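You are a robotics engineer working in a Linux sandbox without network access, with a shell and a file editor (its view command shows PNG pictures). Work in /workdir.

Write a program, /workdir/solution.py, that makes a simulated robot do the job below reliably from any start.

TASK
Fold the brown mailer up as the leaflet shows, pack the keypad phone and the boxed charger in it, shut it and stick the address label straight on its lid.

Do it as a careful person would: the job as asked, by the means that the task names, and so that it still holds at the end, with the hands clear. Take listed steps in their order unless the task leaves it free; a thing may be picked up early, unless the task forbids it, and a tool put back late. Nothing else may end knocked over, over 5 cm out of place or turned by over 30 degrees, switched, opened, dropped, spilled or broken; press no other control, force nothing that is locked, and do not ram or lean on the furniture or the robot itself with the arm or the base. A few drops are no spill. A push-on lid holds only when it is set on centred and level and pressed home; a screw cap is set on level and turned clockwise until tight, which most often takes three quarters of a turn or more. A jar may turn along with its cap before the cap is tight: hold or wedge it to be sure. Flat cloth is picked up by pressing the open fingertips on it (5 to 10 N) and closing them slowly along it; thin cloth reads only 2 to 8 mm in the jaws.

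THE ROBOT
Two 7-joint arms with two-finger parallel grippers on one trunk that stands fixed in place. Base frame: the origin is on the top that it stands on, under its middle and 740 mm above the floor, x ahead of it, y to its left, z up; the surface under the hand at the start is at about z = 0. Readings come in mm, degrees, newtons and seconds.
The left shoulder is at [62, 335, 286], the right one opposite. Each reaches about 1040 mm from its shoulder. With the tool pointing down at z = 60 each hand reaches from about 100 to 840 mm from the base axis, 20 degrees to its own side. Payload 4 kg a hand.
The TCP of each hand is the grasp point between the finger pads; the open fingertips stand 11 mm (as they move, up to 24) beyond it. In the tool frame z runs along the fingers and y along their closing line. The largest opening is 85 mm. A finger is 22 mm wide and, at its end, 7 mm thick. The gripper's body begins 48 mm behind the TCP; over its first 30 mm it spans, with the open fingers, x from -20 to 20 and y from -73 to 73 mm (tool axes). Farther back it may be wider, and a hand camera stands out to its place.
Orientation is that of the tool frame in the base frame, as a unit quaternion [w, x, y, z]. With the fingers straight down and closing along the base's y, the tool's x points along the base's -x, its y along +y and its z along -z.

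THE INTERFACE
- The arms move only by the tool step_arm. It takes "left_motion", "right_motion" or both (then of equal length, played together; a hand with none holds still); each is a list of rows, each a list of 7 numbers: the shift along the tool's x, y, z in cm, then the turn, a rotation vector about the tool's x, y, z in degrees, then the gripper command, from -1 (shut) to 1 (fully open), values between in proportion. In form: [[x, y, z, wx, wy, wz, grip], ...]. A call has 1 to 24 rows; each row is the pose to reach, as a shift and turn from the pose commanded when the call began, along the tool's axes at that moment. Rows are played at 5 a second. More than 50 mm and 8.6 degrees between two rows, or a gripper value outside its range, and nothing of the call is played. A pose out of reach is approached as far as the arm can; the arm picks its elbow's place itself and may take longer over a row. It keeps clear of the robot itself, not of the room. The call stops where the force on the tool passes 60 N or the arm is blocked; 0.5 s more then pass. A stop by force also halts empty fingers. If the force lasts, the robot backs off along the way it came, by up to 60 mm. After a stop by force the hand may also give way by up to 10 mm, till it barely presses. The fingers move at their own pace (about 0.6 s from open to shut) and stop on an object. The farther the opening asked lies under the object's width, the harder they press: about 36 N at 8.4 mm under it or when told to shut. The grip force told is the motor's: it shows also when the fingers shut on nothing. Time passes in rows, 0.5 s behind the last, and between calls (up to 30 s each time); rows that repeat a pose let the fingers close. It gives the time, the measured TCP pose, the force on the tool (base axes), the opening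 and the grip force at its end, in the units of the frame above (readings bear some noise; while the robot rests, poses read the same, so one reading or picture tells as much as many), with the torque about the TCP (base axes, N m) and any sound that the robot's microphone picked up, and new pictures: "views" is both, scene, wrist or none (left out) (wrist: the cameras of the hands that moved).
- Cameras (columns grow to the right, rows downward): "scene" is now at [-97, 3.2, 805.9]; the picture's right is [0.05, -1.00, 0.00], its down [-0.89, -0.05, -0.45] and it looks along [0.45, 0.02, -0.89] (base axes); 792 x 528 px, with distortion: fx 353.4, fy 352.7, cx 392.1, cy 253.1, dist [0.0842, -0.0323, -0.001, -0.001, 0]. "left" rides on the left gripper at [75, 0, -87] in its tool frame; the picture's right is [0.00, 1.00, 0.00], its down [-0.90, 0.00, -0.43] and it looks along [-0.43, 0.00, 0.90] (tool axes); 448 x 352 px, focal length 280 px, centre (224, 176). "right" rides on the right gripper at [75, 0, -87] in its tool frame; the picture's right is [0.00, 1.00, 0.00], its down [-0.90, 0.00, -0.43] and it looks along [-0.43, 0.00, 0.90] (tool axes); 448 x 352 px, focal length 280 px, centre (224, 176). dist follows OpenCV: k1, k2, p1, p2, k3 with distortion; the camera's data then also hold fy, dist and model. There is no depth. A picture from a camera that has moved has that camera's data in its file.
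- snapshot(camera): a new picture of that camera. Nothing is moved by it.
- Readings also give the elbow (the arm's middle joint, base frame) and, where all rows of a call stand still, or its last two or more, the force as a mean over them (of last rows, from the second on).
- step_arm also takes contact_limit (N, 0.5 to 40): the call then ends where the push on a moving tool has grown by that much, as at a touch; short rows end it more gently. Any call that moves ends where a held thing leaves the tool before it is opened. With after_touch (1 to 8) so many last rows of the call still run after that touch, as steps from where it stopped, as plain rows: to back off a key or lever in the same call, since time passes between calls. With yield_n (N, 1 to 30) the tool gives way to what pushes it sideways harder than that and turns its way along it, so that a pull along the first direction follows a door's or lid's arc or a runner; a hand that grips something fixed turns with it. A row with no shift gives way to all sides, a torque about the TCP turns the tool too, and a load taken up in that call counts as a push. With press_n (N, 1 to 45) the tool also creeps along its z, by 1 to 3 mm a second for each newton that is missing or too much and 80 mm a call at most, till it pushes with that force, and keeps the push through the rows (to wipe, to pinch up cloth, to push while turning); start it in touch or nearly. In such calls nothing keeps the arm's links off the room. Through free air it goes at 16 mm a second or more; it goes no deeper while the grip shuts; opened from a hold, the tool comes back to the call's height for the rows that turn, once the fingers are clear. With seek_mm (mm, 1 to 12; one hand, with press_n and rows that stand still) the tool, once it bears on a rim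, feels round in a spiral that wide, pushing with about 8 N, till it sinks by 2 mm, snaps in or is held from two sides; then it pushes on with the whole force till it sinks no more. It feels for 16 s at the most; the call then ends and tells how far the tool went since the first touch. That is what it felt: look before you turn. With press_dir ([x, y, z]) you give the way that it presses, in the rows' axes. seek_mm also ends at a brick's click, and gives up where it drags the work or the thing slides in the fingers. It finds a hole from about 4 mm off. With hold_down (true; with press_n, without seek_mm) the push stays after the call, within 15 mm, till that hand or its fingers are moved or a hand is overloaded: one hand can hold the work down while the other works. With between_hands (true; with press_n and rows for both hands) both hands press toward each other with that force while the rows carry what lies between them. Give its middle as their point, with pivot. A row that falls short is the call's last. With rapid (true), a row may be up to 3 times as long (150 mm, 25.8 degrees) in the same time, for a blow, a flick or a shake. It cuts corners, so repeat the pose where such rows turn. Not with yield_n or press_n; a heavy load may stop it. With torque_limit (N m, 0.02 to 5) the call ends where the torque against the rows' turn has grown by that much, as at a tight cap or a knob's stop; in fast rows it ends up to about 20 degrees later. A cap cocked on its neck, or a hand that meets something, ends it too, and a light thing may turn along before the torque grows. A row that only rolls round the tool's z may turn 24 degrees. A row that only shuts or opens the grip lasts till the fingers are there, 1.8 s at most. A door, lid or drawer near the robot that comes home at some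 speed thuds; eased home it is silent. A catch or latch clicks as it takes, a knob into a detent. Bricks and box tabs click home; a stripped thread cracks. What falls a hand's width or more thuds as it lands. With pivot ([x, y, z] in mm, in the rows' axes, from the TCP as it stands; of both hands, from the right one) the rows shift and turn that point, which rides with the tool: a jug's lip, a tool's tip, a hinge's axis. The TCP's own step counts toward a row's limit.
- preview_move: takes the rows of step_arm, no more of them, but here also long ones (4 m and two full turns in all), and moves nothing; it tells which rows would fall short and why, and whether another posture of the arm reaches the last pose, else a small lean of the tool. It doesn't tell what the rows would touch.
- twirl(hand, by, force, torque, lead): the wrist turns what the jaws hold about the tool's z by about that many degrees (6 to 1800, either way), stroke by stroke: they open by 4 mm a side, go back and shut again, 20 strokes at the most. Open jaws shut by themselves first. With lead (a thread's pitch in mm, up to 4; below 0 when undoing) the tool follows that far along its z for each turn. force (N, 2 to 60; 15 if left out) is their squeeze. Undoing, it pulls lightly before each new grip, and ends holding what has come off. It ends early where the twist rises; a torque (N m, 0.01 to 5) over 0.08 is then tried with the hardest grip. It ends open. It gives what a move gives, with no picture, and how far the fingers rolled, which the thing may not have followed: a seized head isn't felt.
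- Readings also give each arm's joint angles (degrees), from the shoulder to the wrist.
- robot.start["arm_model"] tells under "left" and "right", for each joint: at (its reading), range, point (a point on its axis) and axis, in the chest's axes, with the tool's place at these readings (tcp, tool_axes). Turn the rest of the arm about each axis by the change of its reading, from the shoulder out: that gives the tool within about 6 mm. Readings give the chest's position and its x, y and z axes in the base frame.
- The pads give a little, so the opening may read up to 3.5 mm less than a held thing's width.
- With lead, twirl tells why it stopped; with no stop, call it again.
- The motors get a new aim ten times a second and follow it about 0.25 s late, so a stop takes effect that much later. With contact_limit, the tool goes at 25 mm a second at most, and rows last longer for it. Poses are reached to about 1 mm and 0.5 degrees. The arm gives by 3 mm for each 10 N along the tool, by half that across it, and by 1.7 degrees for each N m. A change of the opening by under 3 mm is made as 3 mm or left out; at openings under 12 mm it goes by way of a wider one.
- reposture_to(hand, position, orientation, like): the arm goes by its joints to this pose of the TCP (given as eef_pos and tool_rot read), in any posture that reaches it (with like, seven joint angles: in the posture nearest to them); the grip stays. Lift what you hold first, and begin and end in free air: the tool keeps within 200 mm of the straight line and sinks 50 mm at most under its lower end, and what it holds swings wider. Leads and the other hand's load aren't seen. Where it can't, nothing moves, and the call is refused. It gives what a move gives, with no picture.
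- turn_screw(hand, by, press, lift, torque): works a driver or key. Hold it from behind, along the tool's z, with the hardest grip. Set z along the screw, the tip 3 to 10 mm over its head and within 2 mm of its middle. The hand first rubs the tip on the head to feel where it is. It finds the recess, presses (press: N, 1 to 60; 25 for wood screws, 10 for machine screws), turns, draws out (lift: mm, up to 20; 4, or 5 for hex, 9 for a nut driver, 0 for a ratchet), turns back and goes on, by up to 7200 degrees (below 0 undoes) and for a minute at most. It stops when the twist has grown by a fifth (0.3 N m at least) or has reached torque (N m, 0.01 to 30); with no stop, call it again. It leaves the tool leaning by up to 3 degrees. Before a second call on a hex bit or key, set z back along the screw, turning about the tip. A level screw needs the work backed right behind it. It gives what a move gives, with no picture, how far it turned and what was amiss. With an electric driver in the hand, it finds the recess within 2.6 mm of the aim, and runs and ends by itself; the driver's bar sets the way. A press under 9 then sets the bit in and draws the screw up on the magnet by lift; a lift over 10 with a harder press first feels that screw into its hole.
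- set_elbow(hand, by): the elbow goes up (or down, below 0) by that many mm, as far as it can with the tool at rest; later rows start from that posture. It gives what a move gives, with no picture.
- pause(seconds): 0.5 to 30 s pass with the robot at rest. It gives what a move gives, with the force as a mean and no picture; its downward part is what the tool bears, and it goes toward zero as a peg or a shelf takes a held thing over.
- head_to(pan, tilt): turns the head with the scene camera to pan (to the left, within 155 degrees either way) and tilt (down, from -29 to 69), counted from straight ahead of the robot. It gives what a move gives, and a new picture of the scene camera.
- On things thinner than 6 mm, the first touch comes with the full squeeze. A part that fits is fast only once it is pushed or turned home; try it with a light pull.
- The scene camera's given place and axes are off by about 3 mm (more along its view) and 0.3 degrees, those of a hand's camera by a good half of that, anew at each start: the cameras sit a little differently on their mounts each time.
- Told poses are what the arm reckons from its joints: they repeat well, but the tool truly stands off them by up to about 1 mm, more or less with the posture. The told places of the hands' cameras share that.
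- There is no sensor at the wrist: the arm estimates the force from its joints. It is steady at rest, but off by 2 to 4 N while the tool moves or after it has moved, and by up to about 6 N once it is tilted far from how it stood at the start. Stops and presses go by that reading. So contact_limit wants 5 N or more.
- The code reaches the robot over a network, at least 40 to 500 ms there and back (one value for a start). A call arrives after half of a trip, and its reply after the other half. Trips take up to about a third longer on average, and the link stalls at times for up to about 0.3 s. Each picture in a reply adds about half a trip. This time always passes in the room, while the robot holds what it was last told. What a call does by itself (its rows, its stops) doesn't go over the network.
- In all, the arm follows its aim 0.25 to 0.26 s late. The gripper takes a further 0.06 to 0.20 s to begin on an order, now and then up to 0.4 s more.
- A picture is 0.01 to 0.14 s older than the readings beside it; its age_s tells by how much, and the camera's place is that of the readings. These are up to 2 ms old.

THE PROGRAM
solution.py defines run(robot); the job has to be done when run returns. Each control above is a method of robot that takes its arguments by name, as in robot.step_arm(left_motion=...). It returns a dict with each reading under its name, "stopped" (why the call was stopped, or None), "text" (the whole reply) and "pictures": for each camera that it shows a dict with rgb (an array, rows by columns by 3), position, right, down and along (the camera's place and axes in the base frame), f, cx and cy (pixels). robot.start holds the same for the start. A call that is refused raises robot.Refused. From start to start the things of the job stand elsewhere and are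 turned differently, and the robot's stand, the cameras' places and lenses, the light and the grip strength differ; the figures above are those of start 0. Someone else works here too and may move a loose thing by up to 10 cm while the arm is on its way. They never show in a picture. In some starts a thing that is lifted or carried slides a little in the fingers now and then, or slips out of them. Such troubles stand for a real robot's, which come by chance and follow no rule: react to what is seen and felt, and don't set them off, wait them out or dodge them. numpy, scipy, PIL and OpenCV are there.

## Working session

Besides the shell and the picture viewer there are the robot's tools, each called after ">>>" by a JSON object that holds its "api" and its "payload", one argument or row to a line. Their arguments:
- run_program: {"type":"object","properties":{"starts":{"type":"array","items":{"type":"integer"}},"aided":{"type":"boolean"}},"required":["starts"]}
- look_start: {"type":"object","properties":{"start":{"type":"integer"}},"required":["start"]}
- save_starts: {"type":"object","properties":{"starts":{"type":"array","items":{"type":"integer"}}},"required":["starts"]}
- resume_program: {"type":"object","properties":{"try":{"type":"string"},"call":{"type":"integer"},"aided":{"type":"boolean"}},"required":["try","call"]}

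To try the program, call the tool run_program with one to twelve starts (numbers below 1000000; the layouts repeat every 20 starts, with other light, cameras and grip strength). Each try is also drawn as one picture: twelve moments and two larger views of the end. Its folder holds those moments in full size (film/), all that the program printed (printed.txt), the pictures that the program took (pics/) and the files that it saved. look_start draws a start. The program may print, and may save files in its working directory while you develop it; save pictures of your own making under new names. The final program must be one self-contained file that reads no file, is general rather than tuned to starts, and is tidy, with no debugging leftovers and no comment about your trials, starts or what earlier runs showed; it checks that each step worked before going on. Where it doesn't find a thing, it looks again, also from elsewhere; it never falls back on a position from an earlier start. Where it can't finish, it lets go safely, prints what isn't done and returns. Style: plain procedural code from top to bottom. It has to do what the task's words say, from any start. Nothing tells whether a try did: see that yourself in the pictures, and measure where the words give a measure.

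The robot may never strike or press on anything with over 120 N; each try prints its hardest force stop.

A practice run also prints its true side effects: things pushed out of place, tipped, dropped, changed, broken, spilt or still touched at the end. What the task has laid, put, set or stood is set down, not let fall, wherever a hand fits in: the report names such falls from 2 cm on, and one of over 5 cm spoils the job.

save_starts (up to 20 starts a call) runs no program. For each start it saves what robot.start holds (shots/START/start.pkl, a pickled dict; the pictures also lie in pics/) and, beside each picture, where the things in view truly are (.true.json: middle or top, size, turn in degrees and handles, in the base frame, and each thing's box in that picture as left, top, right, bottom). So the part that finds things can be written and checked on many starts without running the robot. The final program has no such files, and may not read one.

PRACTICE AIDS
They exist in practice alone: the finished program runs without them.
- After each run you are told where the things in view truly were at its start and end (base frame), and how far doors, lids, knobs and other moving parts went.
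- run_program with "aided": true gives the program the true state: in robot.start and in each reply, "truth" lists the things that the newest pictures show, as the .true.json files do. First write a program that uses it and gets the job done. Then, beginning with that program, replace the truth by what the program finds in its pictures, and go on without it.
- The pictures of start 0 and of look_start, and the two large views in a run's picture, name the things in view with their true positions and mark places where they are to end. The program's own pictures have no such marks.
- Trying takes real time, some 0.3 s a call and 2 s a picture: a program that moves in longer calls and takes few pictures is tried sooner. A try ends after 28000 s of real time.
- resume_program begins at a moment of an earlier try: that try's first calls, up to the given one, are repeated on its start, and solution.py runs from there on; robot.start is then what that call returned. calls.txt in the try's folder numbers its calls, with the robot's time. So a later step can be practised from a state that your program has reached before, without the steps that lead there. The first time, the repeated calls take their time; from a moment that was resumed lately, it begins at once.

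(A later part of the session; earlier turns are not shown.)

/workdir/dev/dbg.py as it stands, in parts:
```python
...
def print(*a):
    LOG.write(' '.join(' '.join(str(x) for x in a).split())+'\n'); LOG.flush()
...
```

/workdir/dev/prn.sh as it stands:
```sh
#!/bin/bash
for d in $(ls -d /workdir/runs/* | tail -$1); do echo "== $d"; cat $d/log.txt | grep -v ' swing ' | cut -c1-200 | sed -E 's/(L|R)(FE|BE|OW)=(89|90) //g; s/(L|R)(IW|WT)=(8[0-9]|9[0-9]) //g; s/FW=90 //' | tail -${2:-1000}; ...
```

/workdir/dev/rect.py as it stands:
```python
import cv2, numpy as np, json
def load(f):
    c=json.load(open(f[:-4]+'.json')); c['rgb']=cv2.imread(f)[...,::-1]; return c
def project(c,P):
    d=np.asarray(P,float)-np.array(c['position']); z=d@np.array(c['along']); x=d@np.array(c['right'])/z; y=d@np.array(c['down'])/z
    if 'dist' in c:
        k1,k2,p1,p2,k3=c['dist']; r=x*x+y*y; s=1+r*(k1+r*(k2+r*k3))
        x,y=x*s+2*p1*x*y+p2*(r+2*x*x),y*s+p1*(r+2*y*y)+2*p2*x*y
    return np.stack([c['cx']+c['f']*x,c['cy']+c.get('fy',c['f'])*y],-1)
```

>>> {"api": "run_program", "payload": {
  "starts": [0,10,15,9],
  "aided": true
}}

```text
start 0: the program ran to its end; ended at 61 s after 43 calls; force stops 0; side effects: none; picture: runs/047_start0/film.png
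truly, at the start (base frame, mm): brown mailer middle [214.0, 145.0, 2.0], turned -125.0 degrees; keypad phone middle [553.0, 226.0, 8.0], turned -118.0 degrees; brown mailer inside top [218.0, 143.0, 3.0], turned -125.0 degrees; boxed charger middle [470.0, 371.0, 12.0], turned -157.0 degrees; address label middle [132.0, -198.0, 75.0], turned -117.0 degrees; brown mailer lid middle [352.0, 47.0, 2.0], turned to -0.0 degrees (shut 90.0, open 0.0); brown mailer tuck flap middle [418.0, 0.0, 2.0], turned to -0.0 degrees (shut 90.0, open 0.0); brown mailer right lid wing middle [289.0, -43.0, 2.0], turned to 0.0 degrees (shut 90.0, open 0.0); brown mailer back wall middle [284.0, 95.0, 2.0], turned to -0.0 degrees (shut 90.0, open 0.0); brown mailer left lid wing middle [417.0, 136.0, 2.0], turned to 0.0 degrees (shut 90.0, open 0.0); brown mailer left inner wall middle [330.0, 307.0, 2.0], turned to 0.0 degrees (shut 90.0, open 0.0); brown mailer right back ear middle [214.0, -1.0, 2.0], turned to 0.0 degrees (shut 90.0, open 0.0); brown mailer left back ear middle [352.0, 193.0, 2.0], turned to 0.0 degrees (shut 90.0, open 0.0); brown mailer left wall top middle [310.0, 279.0, 2.0], turned to 0.0 degrees (shut 90.0, open 0.0); brown mailer left outer wall middle [290.0, 251.0, 2.0], turned to -0.0 degrees (shut 90.0, open 0.0); brown mailer right outer wall middle [139.0, 39.0, 2.0], turned to -0.0 degrees (shut 90.0, open 0.0)
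truly, at the end (base frame, mm): brown mailer middle [213.0, 145.0, 2.0], turned -126.0 degrees; keypad phone middle [553.0, 226.0, 8.0], turned -118.0 degrees; brown mailer inside top [217.0, 143.0, 3.0], turned -126.0 degrees; boxed charger middle [470.0, 371.0, 12.0], turned -157.0 degrees; address label middle [423.0, 74.0, 3.0], turned -90.0 degrees; brown mailer lid middle [351.0, 47.0, 2.0], turned to -0.0 degrees (shut 90.0, open 0.0); brown mailer tuck flap middle [417.0, 0.0, 2.0], turned to 0.0 degrees (shut 90.0, open 0.0); brown mailer back wall middle [283.0, 95.0, 2.0], turned to 0.0 degrees (shut 90.0, open 0.0); brown mailer left lid wing middle [415.0, 136.0, 2.0], turned to 0.0 degrees (shut 90.0, open 0.0); brown mailer right back ear middle [213.0, 0.0, 2.0], turned to 0.0 degrees (shut 90.0, open 0.0); brown mailer left back ear middle [351.0, 193.0, 2.0], turned to 0.0 degrees (shut 90.0, open 0.0); brown mailer right outer wall middle [138.0, 39.0, 2.0], turned to 0.0 degrees (shut 90.0, open 0.0); brown mailer left outer wall middle [289.0, 251.0, 2.0], turned to 0.0 degrees (shut 90.0, open 0.0); brown mailer right wall top middle [117.0, 11.0, 2.0], turned to -0.0 degrees (shut 90.0, open 0.0); brown mailer left wall top middle [309.0, 279.0, 2.0], turned to 0.0 degrees (shut 90.0, open 0.0); brown mailer right inner wall middle [98.0, -17.0, 2.0], turned to -0.0 degrees (shut 90.0, open 0.0)
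truly, parts that move: brown mailer lid turns from 90 (shut) to 0 (open) degrees: -0 at the start, -0 to -0 on the way, -0 at the end; brown mailer tuck flap turns from 90 (shut) to 0 (open) degrees: -0 at the start, -0 to -0 on the way, 0 at the end; brown mailer right lid wing turns from 90 (shut) to 0 (open) degrees: 0 at the start, 0 to 0 on the way, 0 at the end; brown mailer back wall turns from 90 (shut) to 0 (open) degrees: -0 at the start, -0 to -0 on the way, 0 at the end; brown mailer left lid wing turns from 90 (shut) to 0 (open) degrees: 0 at the start, 0 to 0 on the way, 0 at the end; brown mailer left inner wall turns from 90 (shut) to 0 (open) degrees: 0 at the start, 0 to 0 on the way, 0 at the end; brown mailer right back ear turns from 90 (shut) to 0 (open) degrees: 0 at the start, 0 to 0 on the way, 0 at the end; brown mailer left back ear turns from 90 (shut) to 0 (open) degrees: 0 at the start, 0 to 0 on the way, 0 at the end

start 10: the program ran to its end; ended at 56 s after 41 calls; force stops 0; side effects: post label is still touched; picture: runs/047_start10/film.png
truly, at the start (base frame, mm): brown mailer middle [242.0, 54.0, 2.0], turned -56.0 degrees; keypad phone middle [284.0, 304.0, 8.0], turned 1.0 degrees; brown mailer inside top [245.0, 56.0, 3.0], turned -56.0 degrees; boxed charger middle [424.0, 341.0, 12.0], turned 26.0 degrees; address label middle [202.0, -310.0, 75.0], turned -57.0 degrees; leaflet middle [635.0, 405.0, 133.0], turned -91.0 degrees; brown mailer tuck flap middle [449.0, 193.0, 2.0], turned to -0.0 degrees (shut 90.0, open 0.0); brown mailer left lid wing middle [322.0, 240.0, 2.0], turned to 0.0 degrees (shut 90.0, open 0.0); brown mailer lid middle [383.0, 148.0, 2.0], turned to -0.0 degrees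 (shut 90.0, open 0.0); brown mailer right inner wall middle [353.0, -111.0, 2.0], turned to 0.0 degrees (shut 90.0, open 0.0); brown mailer right back ear middle [378.0, 2.0, 2.0], turned to 0.0 degrees (shut 90.0, open 0.0); brown mailer right wall top middle [334.0, -83.0, 2.0], turned to 0.0 degrees (shut 90.0, open 0.0); brown mailer right outer wall middle [314.0, -54.0, 2.0], turned to -0.0 degrees (shut 90.0, open 0.0); brown mailer right lid wing middle [444.0, 57.0, 2.0], turned to 0.0 degrees (shut 90.0, open 0.0); brown mailer left back ear middle [246.0, 200.0, 2.0], turned to 0.0 degrees (shut 90.0, open 0.0); brown mailer back wall middle [313.0, 102.0, 2.0], turned to -0.0 degrees (shut 90.0, open 0.0)
truly, at the end (base frame, mm): brown mailer middle [242.0, 54.0, 2.0], turned -56.0 degrees; keypad phone middle [284.0, 304.0, 8.0], turned 1.0 degrees; brown mailer inside top [245.0, 56.0, 3.0], turned -56.0 degrees; boxed charger middle [424.0, 341.0, 12.0], turned 26.0 degrees; address label middle [470.0, -59.0, 21.0], turned -87.0 degrees; brown mailer right inner wall middle [353.0, -111.0, 2.0], turned to 0.0 degrees (shut 90.0, open 0.0); brown mailer right wall top middle [334.0, -83.0, 2.0], turned to 0.0 degrees (shut 90.0, open 0.0); brown mailer right back ear middle [378.0, 2.0, 2.0], turned to 0.0 degrees (shut 90.0, open 0.0); brown mailer right outer wall middle [314.0, -54.0, 2.0], turned to -0.0 degrees (shut 90.0, open 0.0); brown mailer right lid wing middle [444.0, 57.0, 2.0], turned to 0.0 degrees (shut 90.0, open 0.0); brown mailer right front ear middle [238.0, -91.0, 2.0], turned to -0.0 degrees (shut 90.0, open 0.0); brown mailer back wall middle [313.0, 102.0, 2.0], turned to -0.0 degrees (shut 90.0, open 0.0); brown mailer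 left lid wing middle [322.0, 240.0, 2.0], turned to 0.0 degrees (shut 90.0, open 0.0); brown mailer lid middle [383.0, 148.0, 2.0], turned to -0.0 degrees (shut 90.0, open 0.0); brown mailer tuck flap middle [449.0, 193.0, 2.0], turned to -0.0 degrees (shut 90.0, open 0.0); label feeder middle [233.0, -290.0, 38.0], turned -57.0 degrees
truly, parts that move: brown mailer tuck flap turns from 90 (shut) to 0 (open) degrees: -0 at the start, -0 to -0 on the way, -0 at the end; brown mailer left lid wing turns from 90 (shut) to 0 (open) degrees: 0 at the start, 0 to 0 on the way, 0 at the end; brown mailer lid turns from 90 (shut) to 0 (open) degrees: -0 at the start, -0 to -0 on the way, -0 at the end; brown mailer right inner wall turns from 90 (shut) to 0 (open) degrees: 0 at the start, 0 to 0 on the way, 0 at the end; brown mailer right back ear turns from 90 (shut) to 0 (open) degrees: 0 at the start, 0 to 0 on the way, 0 at the end; brown mailer right wall top turns from 90 (shut) to 0 (open) degrees: 0 at the start, 0 to 0 on the way, 0 at the end; brown mailer right outer wall turns from 90 (shut) to 0 (open) degrees: -0 at the start, -0 to -0 on the way, -0 at the end; brown mailer right lid wing turns from 90 (shut) to 0 (open) degrees: 0 at the start, 0 to 0 on the way, 0 at the end

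start 15: the program ran to its end; ended at 69 s after 41 calls; force stops 0; side effects: post label is still touched; picture: runs/047_start15/film.png
truly, at the start (base frame, mm): brown mailer middle [488.0, 41.0, 2.0], turned 98.0 degrees; keypad phone middle [457.0, 451.0, 8.0], turned 151.0 degrees; brown mailer inside top [484.0, 41.0, 3.0], turned 98.0 degrees; boxed charger middle [266.0, 268.0, 12.0], turned -125.0 degrees; address label middle [249.0, -249.0, 75.0], turned -86.0 degrees; leaflet middle [641.0, 415.0, 133.0], turned -90.0 degrees; brown mailer left back ear middle [423.0, -89.0, 2.0], turned to 0.0 degrees (shut 90.0, open 0.0); brown mailer left outer wall middle [507.0, -87.0, 2.0], turned to -0.0 degrees (shut 90.0, open 0.0); brown mailer left wall top middle [513.0, -122.0, 2.0], turned to 0.0 degrees (shut 90.0, open 0.0); brown mailer left inner wall middle [518.0, -156.0, 2.0], turned to 0.0 degrees (shut 90.0, open 0.0); brown mailer back wall middle [404.0, 29.0, 2.0], turned to -0.0 degrees (shut 90.0, open 0.0); brown mailer left lid wing middle [337.0, -93.0, 2.0], turned to 0.0 degrees (shut 90.0, open 0.0); brown mailer left front ear middle [589.0, -64.0, 2.0], turned to -0.0 degrees (shut 90.0, open 0.0); brown mailer lid middle [321.0, 16.0, 2.0], turned to -0.0 degrees (shut 90.0, open 0.0); brown mailer right inner wall middle [459.0, 238.0, 2.0], turned to 0.0 degrees (shut 90.0, open 0.0); brown mailer front wall middle [573.0, 54.0, 2.0], turned to 0.0 degrees (shut 90.0, open 0.0)
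truly, at the end (base frame, mm): brown mailer middle [489.0, 41.0, 2.0], turned 99.0 degrees; keypad phone middle [457.0, 451.0, 8.0], turned 151.0 degrees; brown mailer inside top [485.0, 41.0, 3.0], turned 99.0 degrees; boxed charger middle [266.0, 268.0, 12.0], turned -125.0 degrees; address label middle [475.0, -47.0, 25.0], turned -88.0 degrees; brown mailer left back ear middle [424.0, -89.0, 2.0], turned to 0.0 degrees (shut 90.0, open 0.0); brown mailer left outer wall middle [508.0, -87.0, 2.0], turned to -0.0 degrees (shut 90.0, open 0.0); brown mailer left wall top middle [514.0, -122.0, 2.0], turned to 0.0 degrees (shut 90.0, open 0.0); brown mailer left inner wall middle [519.0, -156.0, 2.0], turned to -0.0 degrees (shut 90.0, open 0.0); brown mailer left lid wing middle [338.0, -93.0, 2.0], turned to 0.0 degrees (shut 90.0, open 0.0); brown mailer back wall middle [404.0, 28.0, 2.0], turned to -0.0 degrees (shut 90.0, open 0.0); brown mailer left front ear middle [590.0, -63.0, 2.0], turned to 0.0 degrees (shut 90.0, open 0.0); brown mailer lid middle [321.0, 16.0, 2.0], turned to 0.0 degrees (shut 90.0, open 0.0); brown mailer front wall middle [573.0, 54.0, 2.0], turned to 0.0 degrees (shut 90.0, open 0.0); label feeder middle [286.0, -247.0, 38.0], turned -86.0 degrees; brown mailer tuck flap middle [242.0, 4.0, 2.0], turned to -0.0 degrees (shut 90.0, open 0.0)
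truly, parts that move: brown mailer left back ear turns from 90 (shut) to 0 (open) degrees: 0 at the start, 0 to 0 on the way, 0 at the end; brown mailer left outer wall turns from 90 (shut) to 0 (open) degrees: -0 at the start, -0 to -0 on the way, -0 at the end; brown mailer left wall top turns from 90 (shut) to 0 (open) degrees: 0 at the start, 0 to 0 on the way, 0 at the end; brown mailer left inner wall turns from 90 (shut) to 0 (open) degrees: 0 at the start, 0 to 0 on the way, -0 at the end; brown mailer back wall turns from 90 (shut) to 0 (open) degrees: -0 at the start, -0 to -0 on the way, -0 at the end; brown mailer left lid wing turns from 90 (shut) to 0 (open) degrees: 0 at the start, 0 to 0 on the way, 0 at the end; brown mailer left front ear turns from 90 (shut) to 0 (open) degrees: -0 at the start, -0 to -0 on the way, 0 at the end; brown mailer lid turns from 90 (shut) to 0 (open) degrees: -0 at the start, -0 to -0 on the way, 0 at the end

start 9: the program ran to its end; ended at 63 s after 41 calls; force stops 0; side effects: none; picture: runs/047_start9/film.png
truly, at the start (base frame, mm): brown mailer middle [289.0, -53.0, 2.0], turned 6.0 degrees; keypad phone middle [301.0, 284.0, 8.0], turned -151.0 degrees; brown mailer inside top [288.0, -49.0, 3.0], turned 6.0 degrees; boxed charger middle [430.0, 212.0, 12.0], turned 46.0 degrees; address label middle [436.0, -305.0, 75.0], turned -102.0 degrees; label feeder middle [472.0, -313.0, 38.0], turned -102.0 degrees; brown mailer right lid wing middle [381.0, 127.0, 2.0], turned to 0.0 degrees (shut 90.0, open 0.0); leaflet middle [620.0, 261.0, 133.0], turned -91.0 degrees; brown mailer right back ear middle [398.0, 43.0, 2.0], turned to 0.0 degrees (shut 90.0, open 0.0); brown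 mailer right front ear middle [415.0, -125.0, 2.0], turned to -0.0 degrees (shut 90.0, open 0.0); brown mailer lid middle [271.0, 115.0, 2.0], turned to -0.0 degrees (shut 90.0, open 0.0); brown mailer tuck flap middle [263.0, 195.0, 2.0], turned to -0.0 degrees (shut 90.0, open 0.0); brown mailer right wall top middle [453.0, -36.0, 2.0], turned to 0.0 degrees (shut 90.0, open 0.0); brown mailer right inner wall middle [487.0, -33.0, 2.0], turned to 0.0 degrees (shut 90.0, open 0.0); brown mailer right outer wall middle [418.0, -40.0, 2.0], turned to -0.0 degrees (shut 90.0, open 0.0); brown mailer back wall middle [280.0, 32.0, 2.0], turned to -0.0 degrees (shut 90.0, open 0.0)
truly, at the end (base frame, mm): brown mailer middle [287.0, -53.0, 2.0], turned 6.0 degrees; keypad phone middle [301.0, 284.0, 8.0], turned -151.0 degrees; brown mailer inside top [287.0, -49.0, 3.0], turned 6.0 degrees; boxed charger middle [430.0, 212.0, 12.0], turned 46.0 degrees; address label middle [438.0, -105.0, 4.0], turned -90.0 degrees; brown mailer right outer wall middle [416.0, -40.0, 2.0], turned to -0.0 degrees (shut 90.0, open 0.0); brown mailer right front ear middle [414.0, -125.0, 2.0], turned to 1.0 degrees (shut 90.0, open 0.0); brown mailer right wall top middle [451.0, -36.0, 2.0], turned to 0.0 degrees (shut 90.0, open 0.0); brown mailer front wall middle [296.0, -138.0, 2.0], turned to 0.0 degrees (shut 90.0, open 0.0); brown mailer right back ear middle [397.0, 43.0, 2.0], turned to 0.0 degrees (shut 90.0, open 0.0); brown mailer back wall middle [278.0, 32.0, 2.0], turned to -0.0 degrees (shut 90.0, open 0.0); brown mailer right inner wall middle [485.0, -33.0, 2.0], turned to 0.0 degrees (shut 90.0, open 0.0); brown mailer right lid wing middle [379.0, 127.0, 2.0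], turned to 0.0 degrees (shut 90.0, open 0.0); brown mailer lid middle [270.0, 116.0, 2.0], turned to 0.0 degrees (shut 90.0, open 0.0); brown mailer left outer wall middle [158.0, -66.0, 2.0], turned to 0.0 degrees (shut 90.0, open 0.0); brown mailer left front ear middle [178.0, -149.0, 2.0], turned to -0.0 degrees (shut 90.0, open 0.0)
truly, parts that move: brown mailer right lid wing turns from 90 (shut) to 0 (open) degrees: 0 at the start, 0 to 0 on the way, 0 at the end; brown mailer right back ear turns from 90 (shut) to 0 (open) degrees: 0 at the start, 0 to 0 on the way, 0 at the end; brown mailer right front ear turns from 90 (shut) to 0 (open) degrees: -0 at the start, -0 to 1.3 on the way, 1 at the end; brown mailer lid turns from 90 (shut) to 0 (open) degrees: -0 at the start, -0 to -0 on the way, 0 at the end; brown mailer tuck flap turns from 90 (shut) to 0 (open) degrees: -0 at the start, -0 to -0 on the way, -0 at the end; brown mailer right wall top turns from 90 (shut) to 0 (open) degrees: 0 at the start, 0 to 0 on the way, 0 at the end; brown mailer right inner wall turns from 90 (shut) to 0 (open) degrees: 0 at the start, 0 to 0 on the way, 0 at the end; brown mailer right outer wall turns from 90 (shut) to 0 (open) degrees: -0 at the start, -0 to -0 on the way, -0 at the end
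```

```bash
cd /workdir && dev/prn.sh 4 | grep -v snap
```

```text
== /workdir/runs/047_start0
plan 0 39.0 [425. 75. 90.] ('right', [1, 180, 15], 55, 180, 45)
cross 2 [25, -9]
label shut [-0.5 0.9 84. ] 0.0 0 [74.0, 94.0]
shut [ 37.2 -23.7 81.3] F [-1.1 -0. 2.9] w 0.4
peel 1.5 [-0.4 1.5 -1.1] 0.4
peel 3 [-0.4 1.5 -2.4] 0.4
peel 4.5 [ 0. 1.3 -1.9] 0.4
peel 6 [ 1.2 0.7 -1.6] 0.4
peel 9 [-0.9 0. -0.8] 0.4
label peeled [-1.3 0.4 92. ] -1.0 12 [75.0, 110.0]
label hang [ 2.3 -11.2 164. ] 8.0 47 [125.0, 203.0]
cross 2 [-19, -28]
label over [ 2. 5. 42.] 8.0 53 [1.0, 83.0]
CALL 27
label 45 [-0. 11. 35.] 4.0 46 [0.0, 69.0]
label 30 [-2. 6. 28.] 2.0 31 [0.0, 56.0]
label 10 [-1. 2. 18.] 1.0 14 [0.0, 36.0]
label 0 [-2. 1. 14.] 0.0 0 [3.0, 25.0]
laid [ 37.7 -23.7 11.2] F [-2. 0.1 3.3] w 0.4
CALL 36
label open [-1. -0. 13.] 0.0 0 [3.0, 22.0]
label away [ 1. -2. 3.] 0.0 0 [3.0, 4.0]
label away [ 1. -2. 3.] 0.0 0 [3.0, 4.0]
== /workdir/runs/047_start10
plan 10 44.0 [515. -60. 90.] ('right', [1, 0, 60], 35, 180, 45)
cross 1 [30]
label shut [-2.5 1.6 88. ] 0.0 0 [74.0, 101.0]
shut [ 31.6 -25.1 89.5] F [-0.1 -0.5 1.1] w 0.3
peel 1.5 [ 0.3 2.2 -5.9] 0.3
peel 3 [ 0.7 0.6 -0.5] 0.3
peel 4.5 [0.6 0.7 0.7] 0.3
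peel 6 [ 0.1 2.5 -1.1] 0.3
peel 9 [-0.8 0.5 -0.5] 0.3
label peeled [-3.4 2.2 96. ] -1.0 15 [75.0, 118.0]
label hang [ 1.9 -15.5 160. ] 7.0 63 [117.0, 204.0]
cross 1 [30]
label over [-0. 5. 43.] 7.0 55 [2.0, 83.0]
CALL 25
label 45 [-0. 9. 35.] 4.0 48 [0.0, 69.0]
label 30 [-0. 4. 28.] 2.0 34 [0.0, 56.0]
label 10 [ 0. -1. 18.] 1.0 16 [0.0, 36.0]
label 0 [ 0. -1. 15.] 1.0 10 [0.0, 30.0]
laid [ 31.1 -27.4 19.7] F [ 0.5 -1. 11.2] w 0.3
CALL 34
label open [-3. -3. 14.] 5.0 8 [0.0, 27.0]
label away [ -2. -24. 16.] 5.0 13 [0.0, 33.0]
label away [ -1. -45. 21.] 3.0 21 [0.0, 42.0]
== /workdir/runs/047_start15
plan 15 25.0 [515. -45. 90.] ('right', [1, 0, 75], 25, 180, 45)
cross 1 [30]
label shut [ 0. 0. 89.] 0.0 0 [74.0, 104.0]
shut [ 30.5 -22.8 92.2] F [-1.9 -1.3 1.7] w 0.3
peel 1.5 [ 2.3 -3.6 1.4] 0.3
peel 3 [ 1.9 -0.6 -0.7] 0.3
peel 4.5 [0.6 0. 0.5] 0.3
peel 6 [ 1.5 -0.6 -1.4] 0.3
peel 9 [ 1.3 -0.8 -1.1] 0.3
label peeled [-1. 0.1 97. ] 0.0 17 [74.0, 119.0]
label hang [ 1. -14.1 161. ] 6.0 69 [117.0, 206.0]
cross 1 [30]
label over [ 1. 6. 43.] 7.0 53 [3.0, 83.0]
CALL 25
label 45 [-0. 12. 36.] 3.0 45 [3.0, 69.0]
label 30 [ 1. 6. 30.] 2.0 32 [3.0, 57.0]
label 10 [-1. 4. 25.] 1.0 21 [2.0, 47.0]
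label 0 [-1. 4. 22.] 2.0 12 [2.0, 42.0]
laid [ 27. -24.4 31.7] F [-7.4 0.2 36.3] w 0.3
CALL 34
label open [-2. 2. 20.] 2.0 13 [3.0, 37.0]
label away [ 1. -15. 22.] 3.0 17 [3.0, 41.0]
label away [ 2. -40. 25.] 2.0 21 [3.0, 46.0]
== /workdir/runs/047_start9
plan 9 49.0 [ 440. -105. 90.] ('left', [-1, 0, 15], 35, 180, 45)
cross 1 [30]
label shut [ 1. 0.2 88. ] 0.0 0 [74.0, 101.0]
shut [-37.2 -21.1 84.6] F [0.7 1.3 1.8] w 0.4
peel 1.5 [ 2.6 -2.1 -2.5] 0.4
peel 3 [ 2.2 -2.7 -1.7] 0.4
peel 4.5 [ 2.6 -2.8 -2.3] 0.4
peel 6 [-0.6 -0.2 -2.1] 0.4
peel 9 [-0.6 -0.3 -1.4] 0.4
label peeled [ 2.7 1.6 96. ] 1.0 14 [75.0, 116.0]
label hang [ -1.2 -13.5 156. ] -7.0 62 [113.0, 199.0]
cross 1 [30]
label over [-1. 5. 43.] -8.0 53 [2.0, 83.0]
CALL 25
label 45 [-0. 10. 34.] -4.0 45 [0.0, 68.0]
label 30 [-1. 5. 28.] -2.0 32 [0.0, 55.0]
label 10 [ 0. 0. 18.] -1.0 14 [0.0, 35.0]
label 0 [ 0. -1. 14.] 0.0 0 [2.0, 25.0]
laid [-37.1 -23.5 11.3] F [-0. 0.8 2.9] w 0.4
CALL 34
label open [ 0. -1. 13.] 0.0 1 [3.0, 22.0]
label away [ 0. -2. 4.] 0.0 1 [3.0, 5.0]
label away [ 0. -2. 4.] 0.0 1 [3.0, 5.0]
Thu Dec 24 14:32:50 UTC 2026
```

```bash
cd /workdir
cat tmp/m.py; python3 - <<'EOF'
import pickle,cv2,numpy as np
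d=pickle.load(open('/workdir/shots/3/start.pkl','rb'))
print({k:(v if k!='rgb' else v.shape) for k,v in d['pictures']['scene'].items()}); print({k:(v if k!='rgb' else v.shape) for k,v in d['pictures']['left'].items()})
ims=[cv2.resize(cv2.imread(f'/workdir/shots/{s}/pics/000_scene.png')[40:400,130:700],None,fx=.7,fy=.7,interpolation=cv2.INTER_AREA) for s in (2,3,5,6,7,9,11,12,13,14,17,18)]
cv2.imwrite('/workdir/tmp/a.png',np.vstack([np.hstack(ims[i:i+4]) for i in range(0,12,4)]))
EOF
```

```text
import sys; sys.path.insert(0,'/workdir/dev')
from rect import *
from lay import truth,R2
def top(c,X,Y,z=0):
    uv=project(c,np.stack([X,Y,0*X+z],-1)).astype(np.float32)
    return cv2.remap(np.ascontiguousarray(c['rgb']),uv[...,0],uv[...,1],cv2.INTER_LINEAR).astype(np.float32)
ims=[];acc=[]
for s in range(20):
    c=load(f'/workdir/shots/{s}/pics/000_scene.png')
    X,Y=np.meshgrid(np.arange(0,800,4.),np.arange(-560,560,4.),indexing='ij')
    im=top(c,X,Y); im/=np.median(im.reshape(-1,3),0)
    g=((im[...,1]>1.45*im[...,0])&(im[...,1]>.15)).astype(np.uint8); g=cv2.morphologyEx(g,cv2.MORPH_OPEN,np.ones((3,3)))
    tb=(np.ptp(im,axis=2)<.18*im.max(2))&(im.min(2)>.6)
    sc=g*1.-.3*tb; best=None
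    for a in np.arange(-60,60,1.):
        k=np.zeros((171,171),np.float32)
        P=np.array([[-1,-1],[1,-1],[1,1],[-1,1]])*[220,230]@R2(a).T/4+85
        cv2.fillPoly(k,[np.int32(P[:,::-1]*16)],1,shift=4)
        r=cv2.filter2D(sc.astype(np.float32),-1,k,borderType=cv2.BORDER_CONSTANT); i=np.unravel_index(r.argmax(),r.shape)
        if best is None or r[i]>best[0]: best=(r[i],a,X[i],Y[i])
    _,a,x,y=best; T=truth(s); o=np.array([x,y])
    f=lambda n:(np.round((np.array(T[n]['centre'][:2])-o)@R2(a)),round(T[n]['yaw']-a)) if n in T else None
    print(s,a,x,y,'robot',np.round(-o@R2(a)),'leaf',f('leaflet'),'label',f('address label'),'ph',f('keypad phone'),'ch',f('boxed charger'))
    A,B=np.meshgrid(np.arange(500,-560,-2.),np.arange(760,-760,-2.),indexing='ij'); P=np.stack([A,B],-1)@R2(a).T+o
    t=top(c,P[...,0],P[...,1]); acc.append(t/np.percentile(t,90)*200)
m=np.median(acc,0)[...,::-1].clip(0,255).astype(np.uint8).copy()
for g in range(-700,701,100):
    for k in range(-700,701,100): cv2.circle(m,((760-k)//2,(500-g)//2),2 if g or k else 5,(0,0,255),-1)
cv2.imwrite('/workdir/tmp/a.png',cv2.resize(m,None,fx=1.5,fy=1.5))
{'position': array([-104.7,   -7.7,  799.9]), 'right': array([-0.1383, -0.9904,  0.    ]), 'down': array([-0.9231,  0.1289, -0.3624]), 'along': array([ 0.3589, -0.0501, -0.932 ]), 'f': 403.7, 'cx': 392.1, 'cy': 253.1, 'fy': 402.9, 'dist': array([ 0.0842, -0.0323, -0.001 , -0.001 ,  0.    ]), 'model': 'radial', 'age_s': 0.034, 'rgb': (528, 792, 3)}
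{'position': array([369.5, 117.4, 327.8]), 'right': array([-8.e-04,  1.e+00, -4.e-04]), 'down': array([9.024e-01, 8.000e-04, 4.310e-01]), 'along': array([ 0.431 ,  0.    , -0.9024]), 'f': 279.5, 'cx': 224.0, 'cy': 176.0, 'age_s': 0.034, 'rgb': (352, 448, 3)}
```

View /workdir/tmp/a.png

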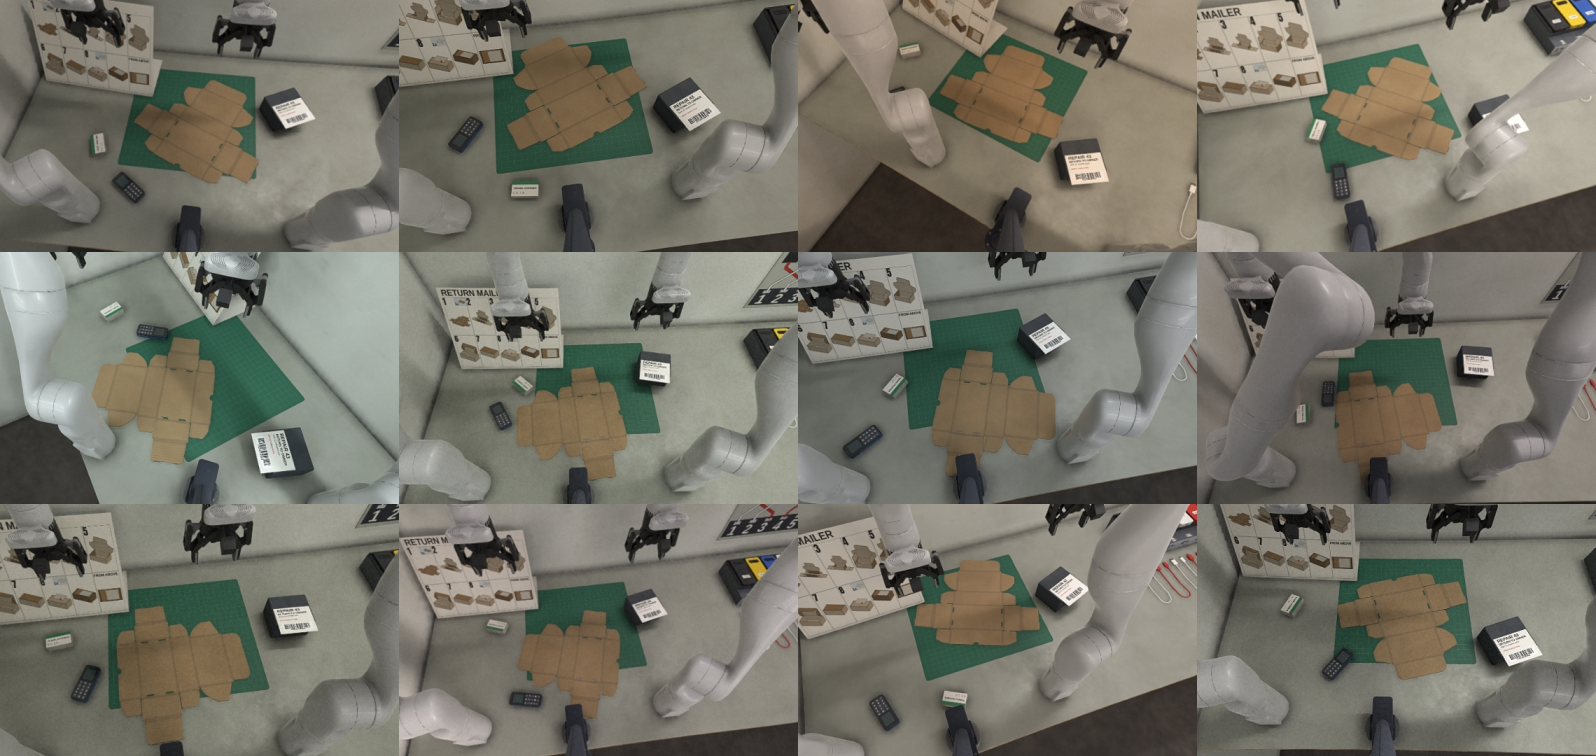

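```bash
cd /workdir; ls; ls dev; wc -l dev/p*.py dev/dbg.py
```

```text
dev
pics
runs
shots
solution.py
start0
tmp
dbg.py
e1.py
e10.py
e11.py
e12.py
e13.py
e14.py
e15.py
e16.py
e17.py
e18.py
e19.py
e2.py
e20.py
e21.py
e22.py
e23.py
e24.py
e25.py
e3.py
e4.py
e5.py
e6.py
e7.py
e8.py
e9.py
fake.py
fold.py
kin.py
lay.py
lib.py
lib2.py
mk.sh
mont.py
p0_head.py
p1_geom.py
p2_move.py
p4_fold.py
p5_pack.py
p6_label.py
pr.sh
prn.sh
rect.py
   15 dev/p0_head.py
  161 dev/p1_geom.py
  135 dev/p2_move.py
  434 dev/p4_fold.py
  102 dev/p5_pack.py
   64 dev/p6_label.py
   46 dev/dbg.py
  957 total
```

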